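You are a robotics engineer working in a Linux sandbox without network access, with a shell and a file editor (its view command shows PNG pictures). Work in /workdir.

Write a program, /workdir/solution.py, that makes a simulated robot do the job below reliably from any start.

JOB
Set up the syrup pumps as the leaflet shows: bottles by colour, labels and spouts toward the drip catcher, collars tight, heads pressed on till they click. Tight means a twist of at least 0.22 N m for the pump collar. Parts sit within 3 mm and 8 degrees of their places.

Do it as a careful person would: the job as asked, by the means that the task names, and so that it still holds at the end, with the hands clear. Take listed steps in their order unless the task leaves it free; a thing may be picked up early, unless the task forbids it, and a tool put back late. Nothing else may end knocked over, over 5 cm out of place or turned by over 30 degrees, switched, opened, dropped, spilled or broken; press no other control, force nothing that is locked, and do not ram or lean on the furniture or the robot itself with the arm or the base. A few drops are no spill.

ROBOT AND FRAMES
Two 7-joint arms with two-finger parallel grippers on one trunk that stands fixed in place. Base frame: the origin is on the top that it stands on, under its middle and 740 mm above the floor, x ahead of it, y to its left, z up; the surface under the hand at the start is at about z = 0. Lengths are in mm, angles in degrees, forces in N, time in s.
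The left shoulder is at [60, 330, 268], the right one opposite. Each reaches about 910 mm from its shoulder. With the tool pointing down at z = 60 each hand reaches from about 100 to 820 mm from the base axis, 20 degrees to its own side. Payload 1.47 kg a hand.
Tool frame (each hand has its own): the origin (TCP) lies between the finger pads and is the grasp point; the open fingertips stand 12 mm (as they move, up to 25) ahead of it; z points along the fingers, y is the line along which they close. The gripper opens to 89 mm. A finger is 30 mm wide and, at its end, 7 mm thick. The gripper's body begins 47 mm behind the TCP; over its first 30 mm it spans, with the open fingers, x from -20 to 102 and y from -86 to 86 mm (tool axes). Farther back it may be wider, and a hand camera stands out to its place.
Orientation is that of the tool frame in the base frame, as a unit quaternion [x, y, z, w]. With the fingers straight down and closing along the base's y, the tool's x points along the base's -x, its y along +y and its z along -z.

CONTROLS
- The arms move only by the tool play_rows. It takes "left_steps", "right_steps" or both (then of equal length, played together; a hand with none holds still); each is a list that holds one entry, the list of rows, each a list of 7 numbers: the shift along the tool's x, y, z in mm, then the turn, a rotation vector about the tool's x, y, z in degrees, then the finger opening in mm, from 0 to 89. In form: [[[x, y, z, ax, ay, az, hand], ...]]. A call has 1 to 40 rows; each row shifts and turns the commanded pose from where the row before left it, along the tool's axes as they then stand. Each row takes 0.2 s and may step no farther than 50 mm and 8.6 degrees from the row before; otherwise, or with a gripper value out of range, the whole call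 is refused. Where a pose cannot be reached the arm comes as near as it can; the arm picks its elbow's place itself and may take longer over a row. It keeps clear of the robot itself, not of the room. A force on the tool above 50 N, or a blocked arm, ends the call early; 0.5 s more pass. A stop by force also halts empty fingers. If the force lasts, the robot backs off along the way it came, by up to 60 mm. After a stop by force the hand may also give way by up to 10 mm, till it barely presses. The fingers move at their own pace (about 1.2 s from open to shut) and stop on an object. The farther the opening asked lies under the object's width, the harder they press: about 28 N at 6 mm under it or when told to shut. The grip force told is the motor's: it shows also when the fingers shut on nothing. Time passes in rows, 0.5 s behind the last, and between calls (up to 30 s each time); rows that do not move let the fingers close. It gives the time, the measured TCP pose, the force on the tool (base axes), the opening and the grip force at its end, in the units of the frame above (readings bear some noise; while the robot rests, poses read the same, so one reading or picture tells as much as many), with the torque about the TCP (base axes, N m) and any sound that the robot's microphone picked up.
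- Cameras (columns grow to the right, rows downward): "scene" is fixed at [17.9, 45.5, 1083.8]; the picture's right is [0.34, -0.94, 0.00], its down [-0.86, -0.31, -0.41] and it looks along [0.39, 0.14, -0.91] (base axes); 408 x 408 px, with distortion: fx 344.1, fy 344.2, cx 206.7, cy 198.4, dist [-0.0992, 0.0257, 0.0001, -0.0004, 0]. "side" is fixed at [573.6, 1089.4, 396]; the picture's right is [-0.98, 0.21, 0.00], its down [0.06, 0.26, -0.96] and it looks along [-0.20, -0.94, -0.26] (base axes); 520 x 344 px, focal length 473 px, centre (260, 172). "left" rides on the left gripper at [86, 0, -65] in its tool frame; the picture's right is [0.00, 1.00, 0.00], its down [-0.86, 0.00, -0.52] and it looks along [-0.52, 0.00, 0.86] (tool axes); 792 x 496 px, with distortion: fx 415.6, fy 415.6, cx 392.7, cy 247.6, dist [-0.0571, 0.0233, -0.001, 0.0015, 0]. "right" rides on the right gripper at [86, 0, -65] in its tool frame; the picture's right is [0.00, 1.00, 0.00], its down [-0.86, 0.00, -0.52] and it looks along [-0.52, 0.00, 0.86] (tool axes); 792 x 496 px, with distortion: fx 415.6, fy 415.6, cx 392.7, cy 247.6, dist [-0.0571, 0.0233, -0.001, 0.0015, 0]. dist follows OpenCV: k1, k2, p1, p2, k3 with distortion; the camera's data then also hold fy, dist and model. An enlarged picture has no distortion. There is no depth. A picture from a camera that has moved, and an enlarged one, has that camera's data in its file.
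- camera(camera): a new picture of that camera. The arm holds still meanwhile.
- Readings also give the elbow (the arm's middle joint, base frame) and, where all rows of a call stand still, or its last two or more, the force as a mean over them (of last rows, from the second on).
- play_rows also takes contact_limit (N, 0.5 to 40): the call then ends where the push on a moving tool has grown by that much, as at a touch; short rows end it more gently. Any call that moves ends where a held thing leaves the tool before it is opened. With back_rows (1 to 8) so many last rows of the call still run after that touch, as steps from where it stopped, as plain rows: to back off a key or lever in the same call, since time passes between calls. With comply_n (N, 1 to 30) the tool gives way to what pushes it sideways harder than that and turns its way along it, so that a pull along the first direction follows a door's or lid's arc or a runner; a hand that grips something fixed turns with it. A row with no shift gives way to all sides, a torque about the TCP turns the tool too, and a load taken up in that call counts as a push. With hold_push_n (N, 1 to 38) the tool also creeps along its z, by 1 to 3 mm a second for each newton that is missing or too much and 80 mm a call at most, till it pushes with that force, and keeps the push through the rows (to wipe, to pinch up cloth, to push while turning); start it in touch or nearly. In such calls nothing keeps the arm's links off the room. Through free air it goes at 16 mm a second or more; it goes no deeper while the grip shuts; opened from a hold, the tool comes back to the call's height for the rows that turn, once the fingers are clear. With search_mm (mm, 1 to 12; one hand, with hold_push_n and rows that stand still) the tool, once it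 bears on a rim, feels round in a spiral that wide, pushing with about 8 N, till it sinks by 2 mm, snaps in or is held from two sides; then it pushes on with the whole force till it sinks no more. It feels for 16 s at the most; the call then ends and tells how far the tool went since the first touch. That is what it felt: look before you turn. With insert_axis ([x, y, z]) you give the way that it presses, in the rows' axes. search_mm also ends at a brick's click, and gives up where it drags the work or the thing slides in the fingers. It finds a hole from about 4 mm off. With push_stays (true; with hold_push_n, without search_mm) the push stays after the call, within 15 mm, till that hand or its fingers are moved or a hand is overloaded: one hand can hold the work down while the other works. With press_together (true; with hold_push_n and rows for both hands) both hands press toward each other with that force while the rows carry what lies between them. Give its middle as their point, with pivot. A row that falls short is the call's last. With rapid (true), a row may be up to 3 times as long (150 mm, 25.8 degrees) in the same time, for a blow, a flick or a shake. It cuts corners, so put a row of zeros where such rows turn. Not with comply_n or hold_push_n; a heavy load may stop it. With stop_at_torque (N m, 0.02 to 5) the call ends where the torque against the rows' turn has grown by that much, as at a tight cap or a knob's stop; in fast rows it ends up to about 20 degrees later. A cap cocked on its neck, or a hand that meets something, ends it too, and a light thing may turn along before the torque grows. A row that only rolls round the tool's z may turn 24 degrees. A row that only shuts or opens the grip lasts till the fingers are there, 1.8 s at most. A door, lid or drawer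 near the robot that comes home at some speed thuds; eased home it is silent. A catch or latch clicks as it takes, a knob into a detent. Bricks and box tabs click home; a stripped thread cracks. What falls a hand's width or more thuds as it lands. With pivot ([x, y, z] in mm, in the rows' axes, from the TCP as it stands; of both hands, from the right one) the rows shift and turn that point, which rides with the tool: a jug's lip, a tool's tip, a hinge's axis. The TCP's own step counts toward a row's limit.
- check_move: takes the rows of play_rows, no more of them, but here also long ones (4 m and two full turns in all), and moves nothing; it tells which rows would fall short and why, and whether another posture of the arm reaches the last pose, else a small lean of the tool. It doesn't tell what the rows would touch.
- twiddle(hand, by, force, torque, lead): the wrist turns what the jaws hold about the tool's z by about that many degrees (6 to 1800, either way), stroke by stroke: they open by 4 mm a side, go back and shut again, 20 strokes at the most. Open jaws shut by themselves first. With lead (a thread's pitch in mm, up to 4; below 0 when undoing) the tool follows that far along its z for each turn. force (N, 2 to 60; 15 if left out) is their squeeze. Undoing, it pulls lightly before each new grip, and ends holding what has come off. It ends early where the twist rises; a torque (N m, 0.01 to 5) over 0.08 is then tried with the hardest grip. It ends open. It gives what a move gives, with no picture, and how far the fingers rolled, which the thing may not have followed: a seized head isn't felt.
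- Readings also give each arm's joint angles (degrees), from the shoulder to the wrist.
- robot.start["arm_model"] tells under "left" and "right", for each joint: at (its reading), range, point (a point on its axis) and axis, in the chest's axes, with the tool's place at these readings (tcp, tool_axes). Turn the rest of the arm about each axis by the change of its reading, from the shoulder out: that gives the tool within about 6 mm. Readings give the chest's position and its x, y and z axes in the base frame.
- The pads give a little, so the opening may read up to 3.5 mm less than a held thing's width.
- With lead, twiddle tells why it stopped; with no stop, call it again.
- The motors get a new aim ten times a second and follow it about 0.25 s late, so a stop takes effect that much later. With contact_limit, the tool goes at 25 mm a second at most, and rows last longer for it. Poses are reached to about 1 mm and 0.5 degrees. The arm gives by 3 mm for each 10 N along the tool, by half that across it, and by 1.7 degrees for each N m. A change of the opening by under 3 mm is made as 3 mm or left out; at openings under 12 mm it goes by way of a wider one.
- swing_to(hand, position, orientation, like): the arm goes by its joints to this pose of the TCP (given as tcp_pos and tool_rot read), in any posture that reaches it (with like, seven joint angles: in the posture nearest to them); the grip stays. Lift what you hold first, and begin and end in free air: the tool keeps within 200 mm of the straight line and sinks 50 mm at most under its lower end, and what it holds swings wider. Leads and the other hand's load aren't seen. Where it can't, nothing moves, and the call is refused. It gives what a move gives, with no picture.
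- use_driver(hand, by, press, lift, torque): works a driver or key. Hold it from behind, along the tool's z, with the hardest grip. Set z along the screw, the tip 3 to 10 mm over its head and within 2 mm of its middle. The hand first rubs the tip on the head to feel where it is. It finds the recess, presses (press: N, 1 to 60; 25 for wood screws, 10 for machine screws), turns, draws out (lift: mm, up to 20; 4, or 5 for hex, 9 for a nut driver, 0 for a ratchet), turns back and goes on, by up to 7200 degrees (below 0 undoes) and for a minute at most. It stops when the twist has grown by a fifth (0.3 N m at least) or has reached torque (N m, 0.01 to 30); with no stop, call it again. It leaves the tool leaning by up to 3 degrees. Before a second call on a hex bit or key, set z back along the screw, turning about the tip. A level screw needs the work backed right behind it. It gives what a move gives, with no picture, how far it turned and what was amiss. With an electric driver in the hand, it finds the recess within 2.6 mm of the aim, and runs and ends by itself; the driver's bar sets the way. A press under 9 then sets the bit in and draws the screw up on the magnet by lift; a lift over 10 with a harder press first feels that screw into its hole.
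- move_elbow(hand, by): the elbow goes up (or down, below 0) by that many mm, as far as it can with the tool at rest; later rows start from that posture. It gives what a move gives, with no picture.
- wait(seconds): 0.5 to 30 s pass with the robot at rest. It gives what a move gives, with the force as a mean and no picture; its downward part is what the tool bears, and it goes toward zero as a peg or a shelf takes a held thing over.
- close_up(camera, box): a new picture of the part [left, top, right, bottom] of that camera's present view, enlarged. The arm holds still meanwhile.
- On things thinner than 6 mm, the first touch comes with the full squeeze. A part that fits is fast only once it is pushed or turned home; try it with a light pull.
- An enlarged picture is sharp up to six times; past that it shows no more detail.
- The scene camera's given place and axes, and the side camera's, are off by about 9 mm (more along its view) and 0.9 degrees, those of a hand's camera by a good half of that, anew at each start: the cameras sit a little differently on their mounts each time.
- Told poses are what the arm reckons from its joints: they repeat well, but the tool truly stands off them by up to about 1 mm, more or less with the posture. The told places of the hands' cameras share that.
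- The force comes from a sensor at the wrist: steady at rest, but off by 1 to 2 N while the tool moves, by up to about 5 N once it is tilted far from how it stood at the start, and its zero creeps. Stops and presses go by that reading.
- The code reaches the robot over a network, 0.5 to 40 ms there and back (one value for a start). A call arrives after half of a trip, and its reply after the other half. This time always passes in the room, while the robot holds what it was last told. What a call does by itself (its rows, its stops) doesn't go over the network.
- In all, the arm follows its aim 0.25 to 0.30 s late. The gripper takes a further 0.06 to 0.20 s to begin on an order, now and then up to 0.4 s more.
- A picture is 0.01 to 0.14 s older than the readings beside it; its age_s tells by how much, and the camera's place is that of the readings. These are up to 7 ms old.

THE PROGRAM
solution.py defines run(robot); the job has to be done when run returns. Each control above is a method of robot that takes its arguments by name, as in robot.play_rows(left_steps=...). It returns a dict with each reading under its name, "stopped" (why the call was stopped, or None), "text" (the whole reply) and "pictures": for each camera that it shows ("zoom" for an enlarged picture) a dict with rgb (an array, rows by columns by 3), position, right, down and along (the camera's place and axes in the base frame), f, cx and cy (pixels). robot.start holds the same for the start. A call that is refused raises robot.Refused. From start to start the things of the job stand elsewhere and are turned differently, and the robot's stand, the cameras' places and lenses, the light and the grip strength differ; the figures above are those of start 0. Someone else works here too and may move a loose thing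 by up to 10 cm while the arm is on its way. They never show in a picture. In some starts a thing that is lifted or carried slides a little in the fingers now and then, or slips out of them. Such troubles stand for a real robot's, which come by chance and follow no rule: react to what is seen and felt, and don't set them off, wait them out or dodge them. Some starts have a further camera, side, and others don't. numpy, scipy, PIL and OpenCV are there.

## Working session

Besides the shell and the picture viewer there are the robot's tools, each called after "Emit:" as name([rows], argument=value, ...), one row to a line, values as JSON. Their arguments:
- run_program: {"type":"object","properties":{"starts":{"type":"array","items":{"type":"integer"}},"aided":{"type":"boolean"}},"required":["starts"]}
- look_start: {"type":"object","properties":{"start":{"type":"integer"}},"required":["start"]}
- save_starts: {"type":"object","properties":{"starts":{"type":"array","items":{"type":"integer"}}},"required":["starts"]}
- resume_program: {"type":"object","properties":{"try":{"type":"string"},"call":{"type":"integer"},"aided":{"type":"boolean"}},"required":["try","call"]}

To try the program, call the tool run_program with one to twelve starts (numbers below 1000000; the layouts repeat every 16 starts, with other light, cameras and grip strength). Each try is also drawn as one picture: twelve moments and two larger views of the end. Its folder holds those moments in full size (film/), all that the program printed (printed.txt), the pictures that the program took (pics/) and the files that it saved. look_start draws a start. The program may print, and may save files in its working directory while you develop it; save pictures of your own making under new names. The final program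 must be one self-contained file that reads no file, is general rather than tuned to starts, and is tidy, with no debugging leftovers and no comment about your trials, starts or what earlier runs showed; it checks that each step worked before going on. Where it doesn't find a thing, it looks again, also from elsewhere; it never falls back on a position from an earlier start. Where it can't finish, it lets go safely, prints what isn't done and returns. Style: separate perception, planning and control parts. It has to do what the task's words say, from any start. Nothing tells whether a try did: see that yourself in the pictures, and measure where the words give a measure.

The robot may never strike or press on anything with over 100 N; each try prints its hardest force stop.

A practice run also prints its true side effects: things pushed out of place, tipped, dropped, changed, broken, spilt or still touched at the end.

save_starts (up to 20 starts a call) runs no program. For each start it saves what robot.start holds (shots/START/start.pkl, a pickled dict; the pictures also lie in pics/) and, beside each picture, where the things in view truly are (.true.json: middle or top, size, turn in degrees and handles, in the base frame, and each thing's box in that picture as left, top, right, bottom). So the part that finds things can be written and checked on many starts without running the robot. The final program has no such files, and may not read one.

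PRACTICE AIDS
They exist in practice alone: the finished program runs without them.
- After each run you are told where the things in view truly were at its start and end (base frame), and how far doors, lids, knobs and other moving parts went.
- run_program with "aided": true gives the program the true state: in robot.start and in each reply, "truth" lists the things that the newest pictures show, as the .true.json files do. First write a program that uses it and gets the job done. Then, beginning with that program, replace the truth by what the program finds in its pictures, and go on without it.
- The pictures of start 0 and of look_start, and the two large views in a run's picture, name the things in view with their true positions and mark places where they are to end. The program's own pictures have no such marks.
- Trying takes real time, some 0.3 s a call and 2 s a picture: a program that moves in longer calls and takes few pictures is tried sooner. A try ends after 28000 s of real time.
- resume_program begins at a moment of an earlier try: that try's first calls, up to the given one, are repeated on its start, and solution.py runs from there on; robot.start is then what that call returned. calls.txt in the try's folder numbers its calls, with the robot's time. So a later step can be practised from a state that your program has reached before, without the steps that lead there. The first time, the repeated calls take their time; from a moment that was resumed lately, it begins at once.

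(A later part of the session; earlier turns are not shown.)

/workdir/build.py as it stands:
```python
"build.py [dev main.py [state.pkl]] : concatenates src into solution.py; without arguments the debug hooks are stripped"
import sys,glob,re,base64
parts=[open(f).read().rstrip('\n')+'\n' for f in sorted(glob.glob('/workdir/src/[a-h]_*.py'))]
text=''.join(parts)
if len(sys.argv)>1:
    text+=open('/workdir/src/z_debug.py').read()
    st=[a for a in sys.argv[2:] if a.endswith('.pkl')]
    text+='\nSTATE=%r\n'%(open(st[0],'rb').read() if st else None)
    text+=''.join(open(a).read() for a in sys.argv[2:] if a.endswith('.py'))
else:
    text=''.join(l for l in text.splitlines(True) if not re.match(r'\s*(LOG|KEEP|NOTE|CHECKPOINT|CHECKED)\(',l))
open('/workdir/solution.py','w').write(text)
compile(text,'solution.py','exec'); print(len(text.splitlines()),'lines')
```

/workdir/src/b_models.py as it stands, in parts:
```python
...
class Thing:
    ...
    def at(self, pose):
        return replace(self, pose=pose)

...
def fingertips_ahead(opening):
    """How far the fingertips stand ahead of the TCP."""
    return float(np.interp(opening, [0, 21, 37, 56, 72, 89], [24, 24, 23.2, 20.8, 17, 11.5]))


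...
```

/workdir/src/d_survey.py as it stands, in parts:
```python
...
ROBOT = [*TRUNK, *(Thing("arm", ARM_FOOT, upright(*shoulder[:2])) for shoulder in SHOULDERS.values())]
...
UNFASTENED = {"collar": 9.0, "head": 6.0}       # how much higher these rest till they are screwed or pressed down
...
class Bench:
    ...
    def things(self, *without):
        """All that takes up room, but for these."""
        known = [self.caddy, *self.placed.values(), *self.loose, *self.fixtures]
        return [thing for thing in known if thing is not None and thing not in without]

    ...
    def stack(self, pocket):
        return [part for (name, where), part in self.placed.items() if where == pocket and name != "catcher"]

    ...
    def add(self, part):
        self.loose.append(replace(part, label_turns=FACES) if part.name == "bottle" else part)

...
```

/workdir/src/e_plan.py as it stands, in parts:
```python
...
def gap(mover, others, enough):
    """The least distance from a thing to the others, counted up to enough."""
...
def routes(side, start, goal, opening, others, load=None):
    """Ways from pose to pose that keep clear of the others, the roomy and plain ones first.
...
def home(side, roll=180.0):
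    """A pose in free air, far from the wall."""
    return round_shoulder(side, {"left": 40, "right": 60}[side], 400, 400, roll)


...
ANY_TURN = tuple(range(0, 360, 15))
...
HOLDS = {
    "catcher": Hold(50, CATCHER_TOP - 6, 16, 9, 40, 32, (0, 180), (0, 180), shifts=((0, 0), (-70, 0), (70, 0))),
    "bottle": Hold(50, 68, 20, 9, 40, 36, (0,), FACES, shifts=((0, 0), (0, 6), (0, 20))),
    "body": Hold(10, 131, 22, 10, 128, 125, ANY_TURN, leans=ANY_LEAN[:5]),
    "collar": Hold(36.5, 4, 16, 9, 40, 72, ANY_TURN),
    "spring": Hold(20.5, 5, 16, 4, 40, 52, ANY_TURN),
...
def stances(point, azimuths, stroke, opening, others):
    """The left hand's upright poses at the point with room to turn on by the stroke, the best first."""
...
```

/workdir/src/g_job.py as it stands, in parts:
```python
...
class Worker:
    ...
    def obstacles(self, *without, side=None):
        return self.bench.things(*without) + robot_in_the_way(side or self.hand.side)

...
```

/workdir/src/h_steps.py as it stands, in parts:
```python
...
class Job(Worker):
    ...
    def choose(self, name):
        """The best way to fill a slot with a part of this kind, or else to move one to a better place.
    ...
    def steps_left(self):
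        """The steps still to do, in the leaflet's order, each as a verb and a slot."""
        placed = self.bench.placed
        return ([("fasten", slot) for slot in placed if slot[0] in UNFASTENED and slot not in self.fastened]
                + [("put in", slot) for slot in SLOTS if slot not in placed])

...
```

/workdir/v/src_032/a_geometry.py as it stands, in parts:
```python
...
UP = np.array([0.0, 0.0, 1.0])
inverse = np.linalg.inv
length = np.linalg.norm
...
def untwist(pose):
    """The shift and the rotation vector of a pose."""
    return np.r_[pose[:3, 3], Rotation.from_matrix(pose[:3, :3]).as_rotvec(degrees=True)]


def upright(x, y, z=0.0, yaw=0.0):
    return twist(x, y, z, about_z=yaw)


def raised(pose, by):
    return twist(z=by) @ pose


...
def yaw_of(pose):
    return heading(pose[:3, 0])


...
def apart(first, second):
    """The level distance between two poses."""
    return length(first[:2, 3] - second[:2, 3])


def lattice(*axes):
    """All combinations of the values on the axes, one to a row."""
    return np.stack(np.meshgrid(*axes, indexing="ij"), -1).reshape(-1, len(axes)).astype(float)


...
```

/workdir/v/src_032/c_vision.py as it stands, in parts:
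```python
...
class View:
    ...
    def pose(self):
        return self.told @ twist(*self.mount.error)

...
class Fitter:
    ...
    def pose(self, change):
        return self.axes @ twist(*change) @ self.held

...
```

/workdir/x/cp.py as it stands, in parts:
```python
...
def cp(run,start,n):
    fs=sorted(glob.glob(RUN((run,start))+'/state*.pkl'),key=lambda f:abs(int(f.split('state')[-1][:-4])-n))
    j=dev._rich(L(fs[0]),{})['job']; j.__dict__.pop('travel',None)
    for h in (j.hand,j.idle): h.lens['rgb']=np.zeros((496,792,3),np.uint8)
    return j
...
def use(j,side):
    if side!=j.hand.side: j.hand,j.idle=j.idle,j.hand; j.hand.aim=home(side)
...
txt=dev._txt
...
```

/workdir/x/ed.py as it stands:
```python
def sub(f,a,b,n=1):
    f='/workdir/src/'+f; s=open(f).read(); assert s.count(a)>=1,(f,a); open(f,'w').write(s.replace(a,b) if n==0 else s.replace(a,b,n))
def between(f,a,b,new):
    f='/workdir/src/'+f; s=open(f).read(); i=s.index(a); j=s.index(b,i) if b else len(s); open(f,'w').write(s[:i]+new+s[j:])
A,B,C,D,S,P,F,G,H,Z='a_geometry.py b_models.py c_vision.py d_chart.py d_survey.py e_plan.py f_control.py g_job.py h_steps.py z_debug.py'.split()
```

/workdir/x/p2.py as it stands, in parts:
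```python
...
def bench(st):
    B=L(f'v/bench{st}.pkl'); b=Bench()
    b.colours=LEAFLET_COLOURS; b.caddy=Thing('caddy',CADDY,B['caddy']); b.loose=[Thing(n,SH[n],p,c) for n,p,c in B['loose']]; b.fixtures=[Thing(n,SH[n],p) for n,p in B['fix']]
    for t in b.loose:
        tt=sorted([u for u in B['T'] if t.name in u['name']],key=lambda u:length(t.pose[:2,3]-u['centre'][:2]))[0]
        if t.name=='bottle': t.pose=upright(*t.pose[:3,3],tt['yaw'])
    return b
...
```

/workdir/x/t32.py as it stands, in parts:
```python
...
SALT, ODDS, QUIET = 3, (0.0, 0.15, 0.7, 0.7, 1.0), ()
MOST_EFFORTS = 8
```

```bash
cd /workdir/x; python3 - <<'EOF'
from ed import *
sub(A,'''def lattice(''','''def angle_between(first, second):
    return length(untwist(inverse(first) @ second)[3:])


def lattice(''')
EOF
cat > q19.py <<'EOF'
from cp import *
import pickle
for st in range(64,80):
    j=cp(33 if st<72 else 34,st,0); b=j.bench
    def p(t): return f'{t.pose[0,3]:.0f},{t.pose[1,3]:.0f}'
    def q(t): return p(t)+f'/{yaw_of(t.pose):.0f}'
    print(st%16,'caddy',q(b.caddy),*[t.name[:4]+' '+q(t) for t in b.fixtures if t.name!='wall'],*[t.name[:4]+' '+q(t) for t in b.loose if t.name=='catcher'])
    print('     ',*[n[:4]+' '+' '.join(p(t) for t in b.loose if t.name==n) for n in ('bottle','collar','spring','head')])
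EOF
OMP_NUM_THREADS=1 python3 q19.py; grep -n "^WALL\|^LEAFLET\|^JAR" -A2 ../src/b_models.py
```

```text
0 caddy 284,256/-29 leaf 587,107/-127 rack 643,393/22 catc 353,-139/71
      bott 326,448 451,521 549,493 coll 121,165 158,84 173,-64 spri 382,72 471,154 204,125 head 222,-108 203,-268 309,16
1 caddy 425,93/-140 leaf 586,84/-136 jar 1026,320/0 rack 603,379/51 catc 291,-149/45
      bott 446,427 612,562 527,480 coll 198,182 41,98 79,-70 spri 277,-39 270,116 441,-144 head 61,-178 224,-116 219,10
2 caddy 219,241/-123 leaf 484,-48/-133 jar 985,285/-0 rack 631,248/31 catc 254,-184/45
      bott 392,135 287,499 380,426 coll 58,-112 345,67 102,7 spri 396,0 316,16 129,70 head 169,-118 129,-156 267,-84
3 caddy 445,182/-156 leaf 528,21/-134 jar 1060,357/0 rack 670,347/43 catc 326,-112/45
      bott 509,387 716,598 411,454 coll 117,56 196,128 101,134 spri 302,251 36,163 187,229 head 208,-57 168,-174 292,26
4 caddy 364,234/-5 leaf 582,29/-136 jar 1046,357/0 rack 698,302/58 catc 343,-111/48
      bott 550,471 426,457 750,533 coll 220,94 79,136 144,-62 spri 517,80 236,-129 140,185 head 145,-163 230,2 331,-13
5 caddy 394,208/-138 leaf 607,93/-137 jar 1045,358/0 rack 676,321/53 catc 296,-145/41
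      bott 594,453 561,533 447,449 coll 182,141 22,103 155,252 spri 521,134 257,61 265,322 head 242,-56 117,-142 368,-0
6 caddy 382,279/-49 leaf 588,38/-134 jar 1047,359/0 rack 710,333/56 catc 347,-101/57
      bott 493,363 613,559 818,475 coll 102,73 303,48 159,36 spri 502,31 185,136 189,226 head 184,-64 127,-202 295,-40
7 caddy 380,200/-119 leaf 583,35/-133 jar 1060,358/-0 rack 704,313/41 catc 360,-90/53
      bott 572,399 458,431 504,530 coll 168,-170 108,149 152,-2 spri 552,298 596,212 160,257 head 256,-222 325,-13 226,52
8 caddy 358,339/-56 leaf 506,-15/-138 jar 1058,357/-0 rack 699,296/31 catc 324,-115/45
      bott 467,441 587,446 713,506 coll 255,231 162,257 79,141 spri 476,58 305,13 215,130 head 216,-7 172,-121 435,107
9 caddy 288,168/-56 leaf 601,85/-136 jar 1009,322/0 rack 643,320/17 catc 385,-269/168
      bott 378,411 465,580 508,401 coll 116,-178 218,46 87,157 spri 67,40 434,197 111,-74 head 194,-148 268,-69 410,-31
10 caddy 376,131/-33 leaf 548,-5/-136 jar 986,278/-0 rack 634,255/33 catc 279,-140/46
      bott 513,485 432,413 523,379 coll 170,58 151,-27 100,16 spri 211,3 82,98 270,-250 head 31,-209 154,-120 273,23
11 caddy 360,252/14 leaf 592,54/-134 jar 1059,357/-0 rack 704,376/41 catc 331,-198/85
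      bott 670,534 422,467 719,590 coll 168,149 101,64 208,30 spri 445,54 524,138 408,4 head 26,-132 239,-107 320,-7
12 caddy 412,178/-33 leaf 572,85/-134 jar 976,359/0 rack 620,304/65 catc 314,-182/27
      bott 432,535 532,612 201,391 coll 193,197 67,124 104,-48 spri 133,-93 106,205 222,285 head 284,-65 81,-140 376,4
13 caddy 470,134/41 leaf 622,89/-134 jar 1055,357/-0 rack 679,297/44 catc 344,-164/78
      bott 442,534 642,486 827,394 coll 167,58 225,131 81,88 spri 127,26 184,-124 164,220 head 273,-69 289,27 102,-33
14 caddy 416,184/149 leaf 549,47/-134 jar 1013,322/-0 rack 639,311/52 catc 305,-191/40
      bott 418,439 571,453 493,544 coll 189,86 43,-116 66,170 spri 173,-54 191,-110 179,205 head 126,-193 242,-68 277,39
15 caddy 456,171/125 leaf 565,21/-137 jar 1059,357/-0 rack 701,349/70 catc 365,-108/47
      bott 505,372 388,444 610,511 coll 121,103 246,157 123,16 spri 198,61 237,-184 254,264 head 192,-113 229,-41 314,-1
218:LEAFLET_COLOURS = ("red", "green", "orange")
219-
220-CADDY = Shape(
--
267:LEAFLET_SLANT = twist(z=5, about_x=60)
268:LEAFLET = Shape([Posed(Block((-210, 210), (0, 300), (-4, 0)), LEAFLET_SLANT), Block((-210, 210), (0, 150), (0, 4)),
269-                 Block((-210, 210), (146, 156), (0, 260))],
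270-                [Posed(line, LEAFLET_SLANT) for line in np.delete(frame((-210, 210), (0, 300), 0, -1), 1)],
--
273:WALL = Shape([Block((-900, 900), (190, 214), (0, 900))])
274-
275:JAR = Shape([Lathe([(50, 0), (50, 200)], step=6.0)])
276-
277-PARTS = {"catcher": CATCHER, "bottle": BOTTLE, "body": BODY, "collar": COLLAR, "spring": SPRING, "head": HEAD}
```

```bash
cd /workdir/x; cat > q20.py <<'EOF'
"synthetic layouts: planning only"
from cp import *
import copy
dev.NOTE=lambda *a:None
J=[cp(33 if st<72 else 34,st,0) for st in range(64,80)]
def make(seed):
    rng=np.random.default_rng(seed); k=int(rng.integers(16)); j=cp(33 if k<8 else 34,64+k,0); b=j.bench
    b.placed={}; bodies=[t for t in b.loose if t.name=='body']; b.loose=bodies
    def free(t,others,g): return gap(t,others,g)>=g and all(gap(o,[t],g)>=g for o in others if o.name not in('wall',) and apart(o.pose,t.pose)<300)
    for _ in range(300):
        src=J[rng.integers(16)].bench.caddy
        c=b.caddy.at(upright(*(src.pose[:2,3]+rng.normal(0,20,2)),0,rng.uniform(-180,180)))
        if free(c,b.fixtures+ROBOT,15): break
    b.caddy=c; colours=['red','green','orange']
    for name,n in (('catcher',1),('bottle',3),('head',3),('collar',3),('spring',3)):
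        for i in range(n):
            for _ in range(1000):
                src=[t for t in J[rng.integers(16)].bench.loose if t.name==name]; src=src[rng.integers(len(src))]
                yaw=yaw_of(src.pose)+rng.normal(0,15) if name=='catcher' else rng.uniform(-180,180)
                t=src.at(upright(*(src.pose[:2,3]+rng.normal(0,20,2)),0,yaw))
                if free(t,b.things()+ROBOT,GAP): break
            if name=='bottle': t.colour=colours[i]; t.label_turns=(0,)
            b.loose.append(t)
    j.hand.aim=home('left'); j.mishaps=[]
    return j
GAP=25
def sim(j):
    out=[]; b=j.bench
    for _ in range(60):
        steps=j.steps_left()
        if not steps: return True,out
        verb,(name,pocket)=steps[0]
        if verb=='put in':
            try: plan=j.choose(name)
            except Setback as s: return False,out+[f'IMPASSE {name} {txt(b.doubted)}']
            b.loose.remove(plan.part); part=plan.part.at(plan.place)
            if plan.pocket is None: b.loose.append(part); out.append(f'{name}:detour-{plan.side[0]}{plan.cost:.0f}')
            else:
                b.placed[name,plan.pocket]=part.at(raised(part.pose,UNFASTENED.get(name,0)))
                if plan.cost>30: out.append(f'{name}:{plan.cost:.0f}')
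            j.hand.aim=raised(plan.release,60)
        else:
            part=b.placed[name,pocket]; hold=HOLDS[name]; j.use('left')
            point=part.pose[:3,3]+UP*(hold.height+5+fingertips_ahead(hold.width))
            O=j.obstacles(*b.stack(pocket))
            for what,az,stroke in ([('screw',ANY_TURN,-100)] if name=='collar' else [('turn',np.add(hold.turns,yaw_of(part.pose)),6),('press',ANY_TURN,0)]):
                ok=next((t for t in stances(point,az,stroke,hold.width+17,O) if next(routes('left',j.hand.aim,raised(t,45),hold.width+17,j.obstacles()),None)),None)
                if ok is None: return False,out+[f'NO STANCE {what} {pocket}']
            j.hand.aim=raised(ok,60); part.pose=raised(part.pose,-UNFASTENED[name]); j.fastened.add((name,pocket))
    return False,out+['LOOP']
if __name__=='__main__':
    for seed in range(int(sys.argv[1]),int(sys.argv[2])):
        t=time.time(); j=make(seed); c=txt(j.bench.caddy); ok,out=sim(j)
        print(seed,'ok' if ok else 'FAIL',c,f'{time.time()-t:.0f}s',*out,flush=True)
EOF
(OMP_NUM_THREADS=1 nohup python3 q20.py 0 60 > q20a.txt 2>&1 &); sleep 240; cat q20a.txt
```

```text
0 ok <caddy [373. 144.   0.] -174> 159s collar:detour-l32 spring:detour-l22 spring:detour-l30
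```

```bash
cd /workdir; sed -i 's/^SALT, ODDS, QUIET = .*/SALT, ODDS, QUIET = 4, (0.15, 0.25, 0.6, 0.6, 0.8), ()/; s/^MOST_EFFORTS = 8/MOST_EFFORTS = 9/' x/t32.py; python3 build.py dev x/t32.py
```

```text
2852 lines
```

Emit:
run_program(starts=[88,89,90,91,92,93,94,95], aided=true)

```text
start 88: the program ran to its end; ended at 1984 s after 900 calls; force stops 0; side effects: none; picture: runs/039_start88/film.png
truly, at the start (base frame, mm): syrup caddy middle [359.0, 340.0, 17.0], turned -56.0 degrees; drip catcher middle [325.0, -113.0, 9.0], turned -135.0 degrees; syrup bottle middle [587.0, 447.0, 64.0], turned -34.0 degrees; pump body middle [754.0, 328.0, 99.0], turned -149.0 degrees; pump spring middle [477.0, 59.0, 12.0], turned 53.0 degrees; syrup bottle middle [715.0, 506.0, 64.0], turned 67.0 degrees; pump body middle [698.0, 295.0, 99.0], turned -149.0 degrees; pump spring middle [216.0, 130.0, 12.0], turned 8.0 degrees; syrup bottle middle [467.0, 441.0, 64.0], turned 146.0 degrees; pump body middle [642.0, 261.0, 99.0], turned -149.0 degrees; pump spring middle [306.0, 14.0, 12.0], turned -43.0 degrees; pump collar middle [256.0, 233.0, 10.0], turned 173.0 degrees; pump collar middle [163.0, 258.0, 10.0], turned 143.0 degrees; pump collar middle [80.0, 142.0, 10.0], turned -103.0 degrees; pump head middle [453.0, 118.0, 14.0], turned 117.0 degrees; pump head middle [199.0, 1.0, 14.0], turned -108.0 degrees
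truly, at the end (base frame, mm): syrup caddy middle [359.0, 340.0, 17.0], turned -56.0 degrees; drip catcher middle [327.0, 318.0, 17.0], turned -56.0 degrees; syrup bottle middle [339.0, 428.0, 74.0], turned -56.0 degrees; pump body middle [434.0, 287.0, 108.0], turned -124.0 degrees; pump spring middle [434.0, 286.0, 157.0], turned -32.0 degrees; syrup bottle middle [387.0, 358.0, 74.0], turned -56.0 degrees; pump body middle [339.0, 428.0, 108.0], turned -131.0 degrees; pump spring middle [339.0, 429.0, 157.0], turned 72.0 degrees; syrup bottle middle [433.0, 287.0, 74.0], turned -57.0 degrees; pump body middle [387.0, 357.0, 108.0], turned -159.0 degrees; pump spring middle [388.0, 357.0, 157.0], turned 24.0 degrees; pump collar middle [339.0, 428.0, 135.0], turned -94.0 degrees; pump collar middle [433.0, 287.0, 135.0], turned -45.0 degrees; pump collar middle [387.0, 358.0, 135.0], turned 83.0 degrees; pump head middle [323.0, 416.0, 184.0], turned -55.0 degrees; pump head middle [371.0, 346.0, 184.0], turned -54.0 degrees
Setback: the left arm was stopped (stopped in row 4 (left hand): the held thing left the tool).
Setback: injected drop.
Setback: injected drop.
Setback: the left arm was stopped (stopped in row 11 (left hand): the held thing left the tool).
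Setback: injected drop.

start 89: the program ran to its end; ended at 1908 s after 825 calls; force stops 0; side effects: none; picture: runs/039_start89/film.png
truly, at the start (base frame, mm): syrup caddy middle [287.0, 170.0, 17.0], turned -56.0 degrees; drip catcher middle [384.0, -267.0, 9.0], turned 168.0 degrees; syrup bottle middle [507.0, 401.0, 64.0], turned -10.0 degrees; pump body middle [708.0, 338.0, 99.0], turned -163.0 degrees; pump spring middle [434.0, 198.0, 12.0], turned -123.0 degrees; syrup bottle middle [465.0, 580.0, 64.0], turned 84.0 degrees; pump body middle [645.0, 320.0, 99.0], turned -163.0 degrees; pump spring middle [111.0, -73.0, 12.0], turned 123.0 degrees; syrup bottle middle [378.0, 411.0, 64.0], turned 130.0 degrees; pump body middle [583.0, 301.0, 99.0], turned -163.0 degrees; pump spring middle [68.0, 42.0, 12.0], turned -94.0 degrees; pump collar middle [219.0, 48.0, 10.0], turned -30.0 degrees; pump collar middle [88.0, 159.0, 10.0], turned -118.0 degrees; pump collar middle [116.0, -176.0, 10.0], turned 125.0 degrees; pump head middle [404.0, -11.0, 14.0], turned -164.0 degrees; pump head middle [271.0, -87.0, 14.0], turned 8.0 degrees
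truly, at the end (base frame, mm): syrup caddy middle [287.0, 170.0, 17.0], turned -56.0 degrees; drip catcher middle [256.0, 150.0, 17.0], turned -56.0 degrees; syrup bottle middle [267.0, 259.0, 74.0], turned -55.0 degrees; pump body middle [361.0, 117.0, 108.0], turned 152.0 degrees; pump spring middle [314.0, 188.0, 157.0], turned -132.0 degrees; syrup bottle middle [314.0, 188.0, 74.0], turned -55.0 degrees; pump body middle [314.0, 188.0, 108.0], turned 167.0 degrees; pump spring middle [267.0, 259.0, 157.0], turned 171.0 degrees; syrup bottle middle [361.0, 117.0, 74.0], turned -55.0 degrees; pump body middle [267.0, 258.0, 108.0], turned -174.0 degrees; pump spring middle [281.0, -46.0, 11.0], turned 89.0 degrees; pump collar middle [314.0, 188.0, 135.0], turned -5.0 degrees; pump collar middle [361.0, 117.0, 135.0], turned 53.0 degrees; pump collar middle [267.0, 259.0, 135.0], turned 80.0 degrees; pump head middle [404.0, -11.0, 14.0], turned -164.0 degrees; pump head middle [271.0, -88.0, 14.0], turned 9.0 degrees
Setback: injected drop.
Setback: injected drop.
Setback: no spring is to be seen within reach.
Setback: no spring is to be seen within reach.

start 90: the program ran to its end; ended at 1699 s after 763 calls; force stops 0; side effects: none; picture: runs/039_start90/film.png
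truly, at the start (base frame, mm): syrup caddy middle [377.0, 132.0, 17.0], turned -33.0 degrees; drip catcher middle [280.0, -139.0, 9.0], turned -134.0 degrees; syrup bottle middle [513.0, 486.0, 64.0], turned 128.0 degrees; pump body middle [687.0, 292.0, 99.0], turned -146.0 degrees; pump spring middle [83.0, 99.0, 12.0], turned -81.0 degrees; syrup bottle middle [523.0, 380.0, 64.0], turned -145.0 degrees; pump body middle [632.0, 256.0, 99.0], turned -146.0 degrees; pump spring middle [212.0, 4.0, 12.0], turned -140.0 degrees; syrup bottle middle [432.0, 414.0, 64.0], turned -131.0 degrees; pump body middle [578.0, 220.0, 99.0], turned -146.0 degrees; pump spring middle [272.0, -249.0, 12.0], turned -138.0 degrees; pump collar middle [152.0, -26.0, 10.0], turned -151.0 degrees; pump collar middle [170.0, 59.0, 10.0], turned 180.0 degrees; pump collar middle [101.0, 17.0, 10.0], turned -134.0 degrees; pump head middle [260.0, 39.0, 14.0], turned -137.0 degrees; pump head middle [172.0, -130.0, 14.0], turned 55.0 degrees
truly, at the end (base frame, mm): syrup caddy middle [377.0, 132.0, 17.0], turned -33.0 degrees; drip catcher middle [356.0, 99.0, 17.0], turned -33.0 degrees; syrup bottle middle [324.0, 205.0, 74.0], turned -33.0 degrees; pump body middle [466.0, 112.0, 108.0], turned -166.0 degrees; pump spring middle [467.0, 111.0, 157.0], turned -52.0 degrees; syrup bottle middle [395.0, 159.0, 74.0], turned -33.0 degrees; pump body middle [395.0, 158.0, 108.0], turned -172.0 degrees; pump spring middle [324.0, 205.0, 157.0], turned -96.0 degrees; syrup bottle middle [466.0, 112.0, 74.0], turned -33.0 degrees; pump body middle [324.0, 205.0, 108.0], turned -142.0 degrees; pump spring middle [396.0, 158.0, 157.0], turned -102.0 degrees; pump collar middle [324.0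, 205.0, 135.0], turned -108.0 degrees; pump collar middle [395.0, 159.0, 135.0], turned -159.0 degrees; pump collar middle [466.0, 112.0, 135.0], turned -93.0 degrees; pump head middle [384.0, 142.0, 184.0], turned -33.0 degrees; pump head middle [313.0, 188.0, 184.0], turned -33.0 degrees
Setback: the left arm was stopped (stopped in row 4 (left hand): the held thing left the tool).
Setback: injected drop.
Setback: the spring is not where it was.

start 91: the program ran to its end; ended at 2167 s after 731 calls; force stops 0; side effects: none; picture: runs/039_start91/film.png
truly, at the start (base frame, mm): syrup caddy middle [360.0, 251.0, 17.0], turned 14.0 degrees; drip catcher middle [331.0, -199.0, 9.0], turned 85.0 degrees; syrup bottle middle [669.0, 533.0, 64.0], turned 52.0 degrees; pump body middle [751.0, 418.0, 99.0], turned -139.0 degrees; pump spring middle [524.0, 138.0, 12.0], turned 163.0 degrees; syrup bottle middle [719.0, 590.0, 64.0], turned -38.0 degrees; pump body middle [702.0, 375.0, 99.0], turned -139.0 degrees; pump spring middle [407.0, 3.0, 12.0], turned -149.0 degrees; syrup bottle middle [422.0, 466.0, 64.0], turned 24.0 degrees; pump body middle [653.0, 332.0, 99.0], turned -139.0 degrees; pump spring middle [445.0, 54.0, 12.0], turned -19.0 degrees; pump collar middle [168.0, 148.0, 10.0], turned -15.0 degrees; pump collar middle [207.0, 29.0, 10.0], turned -44.0 degrees; pump collar middle [101.0, 64.0, 10.0], turned -76.0 degrees; pump head middle [308.0, 8.0, 14.0], turned -141.0 degrees; pump head middle [252.0, -92.0, 14.0], turned 140.0 degrees
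truly, at the end (base frame, mm): syrup caddy middle [360.0, 251.0, 17.0], turned 14.0 degrees; drip catcher middle [369.0, 214.0, 17.0], turned -166.0 degrees; syrup bottle middle [269.0, 262.0, 74.0], turned 14.0 degrees; pump body middle [751.0, 418.0, 99.0], turned -139.0 degrees; pump spring middle [524.0, 138.0, 12.0], turned 163.0 degrees; syrup bottle middle [577.0, 272.0, 31.0], turned 13.0 degrees; pump body middle [702.0, 375.0, 99.0], turned -139.0 degrees; pump spring middle [407.0, 3.0, 12.0], turned -149.0 degrees; syrup bottle middle [434.0, 303.0, 74.0], turned 14.0 degrees; pump body middle [653.0, 332.0, 99.0], turned -139.0 degrees; pump spring middle [445.0, 54.0, 12.0], turned -19.0 degrees; pump collar middle [168.0, 148.0, 10.0], turned -15.0 degrees; pump collar middle [207.0, 29.0, 10.0], turned -44.0 degrees; pump collar middle [101.0, 64.0, 10.0], turned -76.0 degrees; pump head middle [308.0, 8.0, 14.0], turned -141.0 degrees; pump head middle [252.0, -92.0, 14.0], turned 140.0 degrees
Setback: injected drop.
Setback: no bottle is to be seen within reach.
Setback: no bottle is to be seen within reach.
Setback: no bottle is to be seen within reach.

start 92: the program ran to its end; ended at 1704 s after 787 calls; force stops 0; side effects: none; picture: runs/039_start92/film.png
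truly, at the start (base frame, mm): syrup caddy middle [412.0, 177.0, 17.0], turned -33.0 degrees; drip catcher middle [313.0, -182.0, 9.0], turned -153.0 degrees; syrup bottle middle [432.0, 534.0, 64.0], turned -177.0 degrees; pump body middle [647.0, 360.0, 99.0], turned -115.0 degrees; pump spring middle [222.0, 284.0, 12.0], turned -63.0 degrees; syrup bottle middle [532.0, 611.0, 64.0], turned -96.0 degrees; pump body middle [619.0, 302.0, 99.0], turned -115.0 degrees; pump spring middle [107.0, 205.0, 12.0], turned -79.0 degrees; syrup bottle middle [201.0, 390.0, 64.0], turned -33.0 degrees; pump body middle [592.0, 243.0, 99.0], turned -115.0 degrees; pump spring middle [134.0, -93.0, 12.0], turned 42.0 degrees; pump collar middle [193.0, 197.0, 10.0], turned -109.0 degrees; pump collar middle [67.0, 124.0, 10.0], turned -137.0 degrees; pump collar middle [104.0, -48.0, 10.0], turned -77.0 degrees; pump head middle [356.0, 5.0, 14.0], turned -97.0 degrees; pump head middle [264.0, -66.0, 14.0], turned -88.0 degrees
truly, at the end (base frame, mm): syrup caddy middle [412.0, 177.0, 17.0], turned -33.0 degrees; drip catcher middle [392.0, 145.0, 17.0], turned -33.0 degrees; syrup bottle middle [359.0, 251.0, 74.0], turned -33.0 degrees; pump body middle [430.0, 204.0, 108.0], turned -139.0 degrees; pump spring middle [359.0, 250.0, 157.0], turned -67.0 degrees; syrup bottle middle [430.0, 204.0, 74.0], turned -33.0 degrees; pump body middle [359.0, 250.0, 108.0], turned -124.0 degrees; pump spring middle [501.0, 157.0, 157.0], turned -10.0 degrees; syrup bottle middle [501.0, 158.0, 74.0], turned -33.0 degrees; pump body middle [501.0, 157.0, 108.0], turned -126.0 degrees; pump spring middle [431.0, 204.0, 157.0], turned 97.0 degrees; pump collar middle [501.0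, 158.0, 135.0], turned -93.0 degrees; pump collar middle [430.0, 204.0, 135.0], turned -62.0 degrees; pump collar middle [359.0, 251.0, 135.0], turned 0.0 degrees; pump head middle [348.0, 233.0, 184.0], turned -33.0 degrees; pump head middle [419.0, 188.0, 184.0], turned -35.0 degrees
Setback: the left arm was stopped (stopped in row 4 (left hand): the held thing left the tool).
Setback: injected drop.
Setback: the left arm was stopped (stopped in row 5 (left hand): the held thing left the tool).
Setback: injected drop.

start 93: the program crashed; ended at 1052 s after 555 calls; force stops 0; side effects: none; picture: runs/039_start93/film.png
truly, at the start (base frame, mm): syrup caddy middle [471.0, 135.0, 17.0], turned 41.0 degrees; drip catcher middle [345.0, -163.0, 9.0], turned -103.0 degrees; syrup bottle middle [643.0, 487.0, 64.0], turned 46.0 degrees; pump body middle [726.0, 341.0, 99.0], turned -136.0 degrees; pump spring middle [185.0, -124.0, 12.0], turned -36.0 degrees; syrup bottle middle [827.0, 395.0, 64.0], turned 137.0 degrees; pump body middle [679.0, 296.0, 99.0], turned -136.0 degrees; pump spring middle [166.0, 220.0, 12.0], turned -89.0 degrees; syrup bottle middle [443.0, 535.0, 64.0], turned 19.0 degrees; pump body middle [632.0, 250.0, 99.0], turned -136.0 degrees; pump spring middle [128.0, 26.0, 12.0], turned -130.0 degrees; pump collar middle [168.0, 58.0, 10.0], turned 137.0 degrees; pump collar middle [226.0, 131.0, 10.0], turned -17.0 degrees; pump collar middle [82.0, 88.0, 10.0], turned 65.0 degrees; pump head middle [294.0, 8.0, 14.0], turned 12.0 degrees; pump head middle [257.0, -56.0, 14.0], turned -125.0 degrees
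truly, at the end (base frame, mm): syrup caddy middle [471.0, 135.0, 17.0], turned 41.0 degrees; drip catcher middle [497.0, 107.0, 17.0], turned -139.0 degrees; syrup bottle middle [386.0, 103.0, 74.0], turned 41.0 degrees; pump body middle [725.0, 340.0, 99.0], turned -136.0 degrees; pump spring middle [185.0, -124.0, 12.0], turned -36.0 degrees; syrup bottle middle [450.0, 160.0, 74.0], turned 41.0 degrees; pump body middle [370.0, -5.0, 83.0], turned 30.0 degrees; pump spring middle [166.0, 220.0, 12.0], turned -89.0 degrees; syrup bottle middle [514.0, 214.0, 74.0], turned 41.0 degrees; pump body middle [451.0, 159.0, 109.0], turned -155.0 degrees; pump spring middle [128.0, 26.0, 12.0], turned -130.0 degrees; pump collar middle [168.0, 58.0, 10.0], turned 137.0 degrees; pump collar middle [226.0, 131.0, 10.0], turned -17.0 degrees; pump collar middle [82.0, 88.0, 10.0], turned 65.0 degrees; pump head middle [294.0, 8.0, 14.0], turned 12.0 degrees; pump head middle [257.0, -56.0, 14.0], turned -125.0 degrees
Setback: injected drop.
Setback: the bottle is not in the fingers.
Setback: injected drop.
Setback: the caddy is not where it was.
Setback: the caddy is not where it was.
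Setback: the caddy does not show.
Setback: the caddy does not show.
Setback: the caddy does not show.
Setback: the caddy does not show.
Setback: the caddy does not show.
Setback: the caddy does not show.
Traceback (most recent call last):
  File "solution.py", line 2805, in run
    script(job, extra)
    ~~~~~~^^^^^^^^^^^^
  File "solution.py", line 2850, in script
    job.travel(home(job.hand.side))
    ~~~~~~~~~~^^^^^^^^^^^^^^^^^^^^^
  File "solution.py", line 2822, in dropping
    return travel(goal)
  File "solution.py", line 2057, in travel
    raise Setback(f"the {self.hand.side} arm has no clear way")
<run_path>.Setback: the left arm has no clear way

start 94: the program ran to its end; ended at 2269 s after 906 calls; force stops 0; side effects: none; picture: runs/039_start94/film.png
truly, at the start (base frame, mm): syrup caddy middle [417.0, 182.0, 17.0], turned 149.0 degrees; drip catcher middle [306.0, -192.0, 9.0], turned -140.0 degrees; syrup bottle middle [571.0, 452.0, 64.0], turned -126.0 degrees; pump body middle [680.0, 363.0, 99.0], turned -128.0 degrees; pump spring middle [174.0, -56.0, 12.0], turned -67.0 degrees; syrup bottle middle [493.0, 543.0, 64.0], turned -123.0 degrees; pump body middle [640.0, 312.0, 99.0], turned -128.0 degrees; pump spring middle [192.0, -111.0, 12.0], turned 142.0 degrees; syrup bottle middle [418.0, 438.0, 64.0], turned 70.0 degrees; pump body middle [600.0, 260.0, 99.0], turned -128.0 degrees; pump spring middle [180.0, 204.0, 12.0], turned -128.0 degrees; pump collar middle [190.0, 84.0, 10.0], turned 33.0 degrees; pump collar middle [67.0, 168.0, 10.0], turned 58.0 degrees; pump collar middle [44.0, -117.0, 10.0], turned -152.0 degrees; pump head middle [284.0, 19.0, 14.0], turned 22.0 degrees; pump head middle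 [260.0, -80.0, 14.0], turned 60.0 degrees
truly, at the end (base frame, mm): syrup caddy middle [417.0, 182.0, 17.0], turned 149.0 degrees; drip catcher middle [436.0, 215.0, 17.0], turned -31.0 degrees; syrup bottle middle [473.0, 111.0, 74.0], turned 149.0 degrees; pump body middle [328.0, 198.0, 108.0], turned -155.0 degrees; pump spring middle [400.0, 155.0, 157.0], turned -15.0 degrees; syrup bottle middle [401.0, 155.0, 74.0], turned 149.0 degrees; pump body middle [474.0, 111.0, 108.0], turned -151.0 degrees; pump spring middle [474.0, 112.0, 157.0], turned -178.0 degrees; syrup bottle middle [328.0, 199.0, 74.0], turned 149.0 degrees; pump body middle [400.0, 155.0, 108.0], turned -150.0 degrees; pump spring middle [328.0, 199.0, 157.0], turned -99.0 degrees; pump collar middle [473.0, 111.0, 135.0], turned 74.0 degrees; pump collar middle [328.0, 199.0, 135.0], turned 109.0 degrees; pump collar middle [401.0, 155.0, 135.0], turned -60.0 degrees; pump head middle [484.0, 128.0, 184.0], turned 149.0 degrees; pump head middle [410.0, 172.0, 184.0], turned 150.0 degrees
Setback: the fingers did not close on the collar.
Setback: injected drop.
Setback: the left arm was stopped (stopped in row 4 (left hand): the arm was blocked (arm near the other arm)).

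start 95: the program ran to its end; ended at 1490 s after 682 calls; force stops 0; side effects: none; picture: runs/039_start95/film.png
truly, at the start (base frame, mm): syrup caddy middle [456.0, 172.0, 17.0], turned 125.0 degrees; drip catcher middle [365.0, -107.0, 9.0], turned -133.0 degrees; syrup bottle middle [506.0, 372.0, 64.0], turned -147.0 degrees; pump body middle [724.0, 412.0, 99.0], turned -110.0 degrees; pump spring middle [237.0, -183.0, 12.0], turned -145.0 degrees; syrup bottle middle [611.0, 511.0, 64.0], turned -99.0 degrees; pump body middle [702.0, 351.0, 99.0], turned -110.0 degrees; pump spring middle [255.0, 264.0, 12.0], turned -100.0 degrees; syrup bottle middle [388.0, 444.0, 64.0], turned 81.0 degrees; pump body middle [680.0, 290.0, 99.0], turned -110.0 degrees; pump spring middle [198.0, 61.0, 12.0], turned 73.0 degrees; pump collar middle [247.0, 158.0, 10.0], turned -167.0 degrees; pump collar middle [122.0, 104.0, 10.0], turned -136.0 degrees; pump collar middle [123.0, 17.0, 10.0], turned -144.0 degrees; pump head middle [330.0, 11.0, 14.0], turned 126.0 degrees; pump head middle [216.0, -25.0, 14.0], turned -137.0 degrees
truly, at the end (base frame, mm): syrup caddy middle [456.0, 172.0, 17.0], turned 125.0 degrees; drip catcher middle [487.0, 193.0, 17.0], turned -55.0 degrees; syrup bottle middle [479.0, 83.0, 74.0], turned 125.0 degrees; pump body middle [381.0, 222.0, 108.0], turned -104.0 degrees; pump spring middle [431.0, 153.0, 157.0], turned -93.0 degrees; syrup bottle middle [430.0, 153.0, 74.0], turned 125.0 degrees; pump body middle [479.0, 83.0, 108.0], turned -147.0 degrees; pump spring middle [382.0, 222.0, 157.0], turned -98.0 degrees; syrup bottle middle [381.0, 223.0, 74.0], turned 124.0 degrees; pump body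 middle [430.0, 153.0, 108.0], turned -127.0 degrees; pump spring middle [479.0, 83.0, 157.0], turned 160.0 degrees; pump collar middle [430.0, 153.0, 135.0], turned -152.0 degrees; pump collar middle [479.0, 83.0, 135.0], turned 111.0 degrees; pump collar middle [381.0, 223.0, 135.0], turned -88.0 degrees; pump head middle [446.0, 165.0, 184.0], turned 126.0 degrees; pump head middle [495.0, 95.0, 184.0], turned 126.0 degrees
Setback: the collar is not on its seat.
Setback: injected drop.
Setback: injected drop.
```

```bash
cd /workdir; cat x/q20a.txt | cut -c1-200; echo; grep -n -E "DROPPED|SETBACK|examined|novelties|stock|gone|plan|found again" runs/039_start89/log.txt | sed -n '/DROPPED spring/,$p' | cut -c1-330 | head -30
```

```text
0 ok <caddy [373. 144.   0.] -174> 159s collar:detour-l32 spring:detour-l22 spring:detour-l30
1 ok <caddy [374. 346.   0.] 162> 125s spring:detour-l27 spring:detour-l33
2 ok <caddy [354. 225.   0.] -147> 301s bottle:detour-l32 collar:detour-l31 spring:detour-l22
3 ok <caddy [374. 101.   0.] 30> 220s collar:detour-l23 collar:detour-l35 head:detour-l23
4 ok <caddy [452. 205.   0.] -151> 81s
5 ok <caddy [385. 173.   0.] -77> 200s bottle:detour-l23 spring:detour-l22
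6 ok <caddy [393. 288.   0.] -45> 238s spring:detour-l23 head:detour-l31
7 ok <caddy [382. 125.   0.] -99> 386s spring:detour-l24 head:detour-l23 head:detour-l25
8 ok <caddy [367. 181.   0.] 104> 338s collar:detour-l24 collar:detour-l30
9 ok <caddy [367. 139.   0.] 151> 245s collar:detour-l25
10 ok <caddy [367. 330.   0.] 117> 671s collar:detour-l32 spring:detour-l29 spring:detour-l41
11 ok <caddy [370. 211.   0.] -133> 241s head:detour-l31
12 ok <caddy [385. 248.   0.] -115> 270s bottle:detour-l24 spring:detour-l22 spring:detour-l30
13 ok <caddy [409. 154.   0.] -86> 148s collar:detour-l22 spring:detour-l24
14 ok <caddy [419. 209.   0.] 78> 209s collar:detour-l23 spring:detour-l30
15 ok <caddy [376. 223.   0.] -164> 228s bottle:detour-l36 collar:detour-l23 collar:detour-l25
16 ok <caddy [301. 189.   0.] -55> 125s spring:detour-l22
17 ok <caddy [284. 239.   0.] 85> 72s
18 ok <caddy [359. 293.   0.] -150> 97s head:detour-l24 head:detour-l25
19 ok <caddy [351. 212.   0.] 14> 155s bottle:detour-l34 collar:detour-l26 spring:detour-l30
20 ok <caddy [362. 298.   0.] 50> 60s spring:detour-l30
21 ok <caddy [442. 142.   0.] -148> 78s bottle:detour-l27 collar:detour-l25
22 ok <caddy [370. 182.   0.] 55> 166s collar:detour-l22 collar:detour-l25 spring:detour-l23
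23 ok <caddy [364. 250.   0.] -139> 79s collar:detour-l28
24 ok <caddy [401. 185.   0.] 2> 64s spring:detour-l30
25 FAIL <caddy [237. 262.   0.] 103> 122s bottle:38 collar:detour-l41 NO STANCE screw 2
26 ok <caddy [320. 223.   0.] 77> 105s bottle:detour-l46 collar:detour-l33 spring:detour-l32
27 ok <caddy [375. 271.   0.] -64> 89s collar:detour-l22 spring:detour-l30
28 ok <caddy [292. 246.   0.] -61> 58s bottle:detour-l36
29 ok <caddy [285. 252.   0.] -85> 69s bottle:detour-l37

481:  v456 DROPPED spring 6 [200.43  58.56 132.81]
482:  v456 SETBACK injected drop
507:  v509 novelties (([288.72 -36.27   0.  ] 0.40) ([532.47 365.54   0.  ] 0.33) ([72.97 44.93  0.  ] 0.31) ([341.18 159.77   0.  ] 0.27) ([743.76 294.05   0.  ] 0.27) ([793.45 288.53   0.  ] 0.27) ([701.51 298.75   0.  ] 0.27))
511:  v518 examined [288.72 -36.27   0.  ] True 3 ((spring [[269.09 -43.71  10.3 ] yaw -2.72 tilt 90.0 share 0.74 n 175]))
512:  v518 stock (<head [ 196. -145.    0.] -148> <head [269. -67.   0.] 9> <head [410. -29.   0.] -164> <spring [269. -44.  10.] -3 tilt 90 ax -3>) (<leaflet [600.  87.  -0.] -136> <wall [600.  87.  -0.] -136> <jar [1010.  324.    0.] -0> <rack [642. 321.  -0.] 17>)
515:  v518 SETBACK no spring is to be seen within reach
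536:  v567 novelties (([276.72 -70.1    0.  ] 0.55) ([406.37 -10.16   0.  ] 0.54) ([531.92 364.71   0.  ] 0.32) ([73.3  44.68  0.  ] 0.29) ([742.41 293.48   0.  ] 0.27) ([790.78 288.24   0.  ] 0.27) ([701.77 297.89   0.  ] 0.27))
540:  v576 examined [276.72 -70.1    0.  ] True 3 ((spring [[269.46 -44.07  10.3 ] yaw 179.11 tilt 90.0 share 0.58 n 207]) (head [[267.78 -66.6    0.  ] yaw 8.55 tilt 0.0 share 0.73 n 448]))
541:  v576 examined [276.72 -70.1    0.  ] False 3 ((spring [[269.45 -43.92  10.3 ] yaw 178.14 tilt 90.0 share 0.71 n 167]) (head [[279.49 -46.7   11.87] yaw 43.65 tilt 78.7 share 0.20 n 464]))
545:  v585 examined [406.37 -10.16   0.  ] True 3 ((spring [[411.68 -42.12  10.3 ] yaw -83.62 tilt 90.0 share 0.27 n 207]) (head [[408.16 -28.89   0.  ] yaw -164.51 tilt 0.0 share 0.77 n 448]))
546:  v585 examined [406.37 -10.16   0.  ] False 3 ((spring [[374.87  -1.43  10.3 ] yaw 135.32 tilt 90.0 share 0.16 n 207]))
551:  v594 examined [360.57 118.66 158.6 ] False 3 ((spring [[358.49 123.2  169.97] yaw 151.65 tilt 0.0 share 0.28 n 207]))
555:  v603 examined [333.47 100.72  -0.  ] False 3 ((spring [[304.81  53.21  25.4 ] yaw 124.31 tilt 90.0 share 0.28 n 202]))
559:  v612 examined [286.54 171.58  -0.  ] False 3 ((spring [[228.38 160.78  35.41] yaw 34.19 tilt 90.0 share 0.35 n 207]))
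563:  v621 examined [239.61 242.45   0.  ] False 3 ((spring [[220.78 221.21  31.79] yaw 33.32 tilt 90.0 share 0.39 n 174]))
567:  v630 examined [531.92 364.71   0.  ] False 3 ((spring [[544.75 312.45  15.72] yaw 106.68 tilt 85.1 share 0.22 n 132]))
572:  v640 examined [73.3  44.68  0.  ] False 3 ((spring [[47.88 37.82  0.  ] yaw 132.48 tilt 0.0 share 0.18 n 207]))
577:  v650 examined [742.41 293.48   0.  ] False 3 ((spring [[723.98 307.05  17.37] yaw -163.66 tilt 90.0 share 0.27 n 145]))
581:  v659 examined [790.78 288.24   0.  ] False 3 ((spring [[740.88 308.58  22.35] yaw -162.87 tilt 90.0 share 0.28 n 163]))
585:  v668 examined [701.77 297.89   0.  ] False 3 ((spring [[744.98 311.5   20.06] yaw 17.40 tilt 90.0 share 0.19 n 158]))
608:  v713 novelties (([288.94 -37.46   0.  ] 0.41) ([531.92 364.71   0.  ] 0.32) ([73.3  44.68  0.  ] 0.29) ([340.87 159.61   0.  ] 0.27) ([742.41 293.48   0.  ] 0.27) ([790.78 288.24   0.  ] 0.27) ([701.77 297.89   0.  ] 0.27))
613:  v723 examined [288.94 -37.46   0.  ] True 3 ((spring [[269.7  -43.88  10.3 ] yaw -1.30 tilt 90.0 share 0.78 n 175]))
618:  v732 examined [360.74 119.31 158.6 ] False 3 ((spring [[345.08 129.7  174.69] yaw -56.10 tilt 90.0 share 0.33 n 181]))
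622:  v741 examined [333.69 101.3   -0.  ] False 3 ((spring [[294.73 121.52  34.73] yaw 33.35 tilt 90.0 share 0.34 n 207]))
626:  v750 examined [286.58 172.05  -0.  ] False 3 ((spring [[232.41 155.2   35.33] yaw 34.45 tilt 90.0 share 0.35 n 207]))
630:  v759 examined [239.47 242.8    0.  ] False 3 ((spring [[189.18 249.91  27.41] yaw -146.23 tilt 90.0 share 0.22 n 184]))
634:  v768 examined [531.92 364.71   0.  ] False 3 ((spring [[538.04 335.96  22.53] yaw 105.58 tilt 96.9 share 0.22 n 129]))
647:  v786 examined [73.3  44.68  0.  ] False 3 ((spring [[48.35 38.69 -0.  ] yaw 75.84 tilt 0.0 share 0.18 n 207]))
651:  v795 examined [340.87 159.61   0.  ] False 3 ((spring [[364.23 141.45  33.42] yaw -56.83 tilt 0.0 share 0.31 n 48]))
655:  v804 examined [742.41 293.48   0.  ] False 3 ((spring [[737.51 311.2   19.28] yaw 16.48 tilt 90.0 share 0.36 n 156]))
```

```bash
cd /workdir; grep -n -E "DROPPED|SETBACK|examined|novelties|stock|gone|plan|found again|not possible" runs/039_start91/log.txt | sed -n '/DROPPED/,$p' | cut -c1-260 | head -14; echo; grep -n -E "DROPPED|SETBACK|examined|novelties|gone|plan|found again|not possible|station|no route|cannot|swing" runs/039_start93/log.txt | sed -n '/DROPPED body/,$p' | cut -c1-240 | head -40
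```

```text
93:  v115 DROPPED bottle 19 [551.78 372.43 128.93]
94:  v115 SETBACK injected drop
119:  v168 novelties (([564.13 260.68   0.  ] 0.47) ([579.14 217.88   0.  ] 0.47) ([547.02 309.5    0.  ] 0.47) ([712.89 573.21   0.  ] 0.35) ([ 806.91 -466.97    0.  ] 0.20) ([ 791.43 -426.31    0.  ] 0.19) ([ 844.02 -489.78    0.  ] 0.19))
123:  v177 examined [564.13 260.68   0.  ] True 3 ((bottle [[556.74 331.59  24.6 ] yaw -64.57 tilt 90.0 share 0.35 n 459]))
127:  v186 examined [579.14 217.88   0.  ] True 3 ((bottle [[600.86 241.    36.31] yaw -155.88 tilt 90.0 share 0.23 n 363]))
131:  v195 examined [547.02 309.5    0.  ] True 3 ((bottle [[497.82 246.86  35.04] yaw 2.33 tilt 90.0 share 0.18 n 337]))
136:  v204 examined [433.13 302.24  24.  ] False 3 ((bottle [[414.61 361.19  92.69] yaw 103.92 tilt 108.0 share 0.20 n 397]))
140:  v213 examined [350.71 281.43  24.  ] False 3 ((bottle [[416.16 296.03  38.06] yaw 5.95 tilt 90.0 share 0.28 n 267]))
144:  v222 examined [268.3  260.62  24.  ] False 3 ((bottle [[202.12 247.13  33.2 ] yaw -154.03 tilt 90.0 share 0.17 n 288]))
148:  v231 examined [441.08 270.73   0.  ] False 3 ((bottle [[465.68 238.68  45.04] yaw -33.48 tilt 93.1 share 0.37 n 290]))
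152:  v240 examined [358.67 249.92   0.  ] False 3 ((bottle [[422.27 226.07  48.77] yaw 82.56 tilt 90.0 share 0.44 n 421]))
156:  v249 examined [276.26 229.11   0.  ] False 3 ((bottle [[375.29 210.18  47.65] yaw -152.25 tilt 90.0 share 0.38 n 426]))
160:  v258 examined [712.89 573.21   0.  ] False 3 ((bottle [[672.78 523.83  10.95] yaw 53.40 tilt 19.1 share 0.13 n 412]))
183:  v303 novelties (([564.13 260.68   0.  ] 0.47) ([579.14 217.88   0.  ] 0.47) ([547.02 309.5    0.  ] 0.47) ([712.89 573.21   0.  ] 0.35) ([ 806.91 -466.97    0.  ] 0.20) ([ 791.43 -426.31    0.  ] 0.19) ([ 844.02 -489.78    0.  ] 0.19))

338:  v404 DROPPED body 19 [420.61 110.57 315.82]
339:  v404 SETBACK injected drop
352:  v438 no route [ 141.61 -132.86  350.  ]
358:  v453 station [[472.75 134.37  -0.  ] yaw 40.86 tilt 0.0 share 0.69 n 3563]
360:  v453 novelties (([365.75 194.97   0.  ] 0.66) ([390.36 170.94   0.  ] 0.66) ([344.08 216.14   0.  ] 0.66) ([736.43 261.48   0.  ] 0.31) ([670.3  212.12   0.  ] 0.25) ([979.75 337.77   0.  ] 0.25) ([1013.14  320.61    0.  ] 0.25) ([947
364:  v462 examined [365.75 194.97   0.  ] True 3 ((body [[433.79 134.69  52.01] yaw -41.02 tilt 107.0 share 0.75 n 572]))
368:  v463 plan <body [434. 135.  52.] -41 tilt 107 ax 137> left t-179 l90 [-21.  -0. 143.] pick s17 r329 rel s90 r324 [387. 103.  27.] 0 52.49
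381:  v476 sight station [[385.4  103.86  10.  ] yaw 41.51 tilt 0.0 share 0.50 n 2] [-1.01  1.57 -0.   -0.   -0.    0.05]
382:  v476 SETBACK the caddy is not where it was
400:  v516 no route [ 141.61 -132.86  350.  ]
406:  v531 station [[472.69 134.49  -0.  ] yaw 40.91 tilt 0.0 share 0.68 n 3568]
408:  v531 novelties (([365.77 195.1    0.  ] 0.67) ([390.68 170.47   0.  ] 0.67) ([344.07 216.54   0.  ] 0.67) ([737.16 254.68   0.  ] 0.32) ([670.52 211.38   0.  ] 0.25) ([831.49 386.88   0.  ] 0.25) ([976.54 338.82   0.  ] 0.23) ([1010.0
412:  v540 examined [365.77 195.1    0.  ] True 3 ((body [[433.88 135.54  51.43] yaw -41.86 tilt 106.8 share 0.75 n 574]))
416:  v541 plan <body [434. 136.  51.] -42 tilt 107 ax 137> left t-180 l90 [-21.  -0. 143.] pick s17 r329 rel s90 r324 [387. 103.  27.] 0 51.77
429:  v554 sight station [[387.17 103.39  10.  ] yaw 41.50 tilt 0.0 share 0.00 n 0] [ 0.  0.  0. -0. -0. -0.]
430:  v554 SETBACK the caddy is not where it was
431:  v554 no route [328.78 234.25  69.5 ]
432:  v554 no route [366.42 587.12 400.  ]
433:  v554 no route [328.78 234.25  69.5 ]
435:  v555 no route [366.42 587.12 400.  ]
436:  v555 no route [528.21 289.04 350.  ]
437:  v555 no route [366.42 587.12 400.  ]
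438:  v555 no route [528.21 289.04 350.  ]
439:  v555 no route [485.96 528.63 350.  ]
440:  v555 no route [366.42 587.12 400.  ]
441:  v555 no route [485.96 528.63 350.  ]
442:  v555 no route [329.58 715.   350.  ]
443:  v555 no route [366.42 587.12 400.  ]
444:  v555 no route [329.58 715.   350.  ]
445:  v555 no route [374.49 679.28 350.  ]
446:  v555 no route [366.42 587.12 400.  ]
447:  v555 no route [374.49 679.28 350.  ]
448:  v555 no route [458.58 579.06 350.  ]
449:  v555 no route [366.42 587.12 400.  ]
450:  v555 no route [458.58 579.06 350.  ]
451:  v555 no route [511.79 459.55 350.  ]
452:  v555 no route [366.42 587.12 400.  ]
453:  v555 no route [511.79 459.55 350.  ]
454:  v555 no route [530. 330. 350.]
455:  v555 no route [366.42 587.12 400.  ]
```

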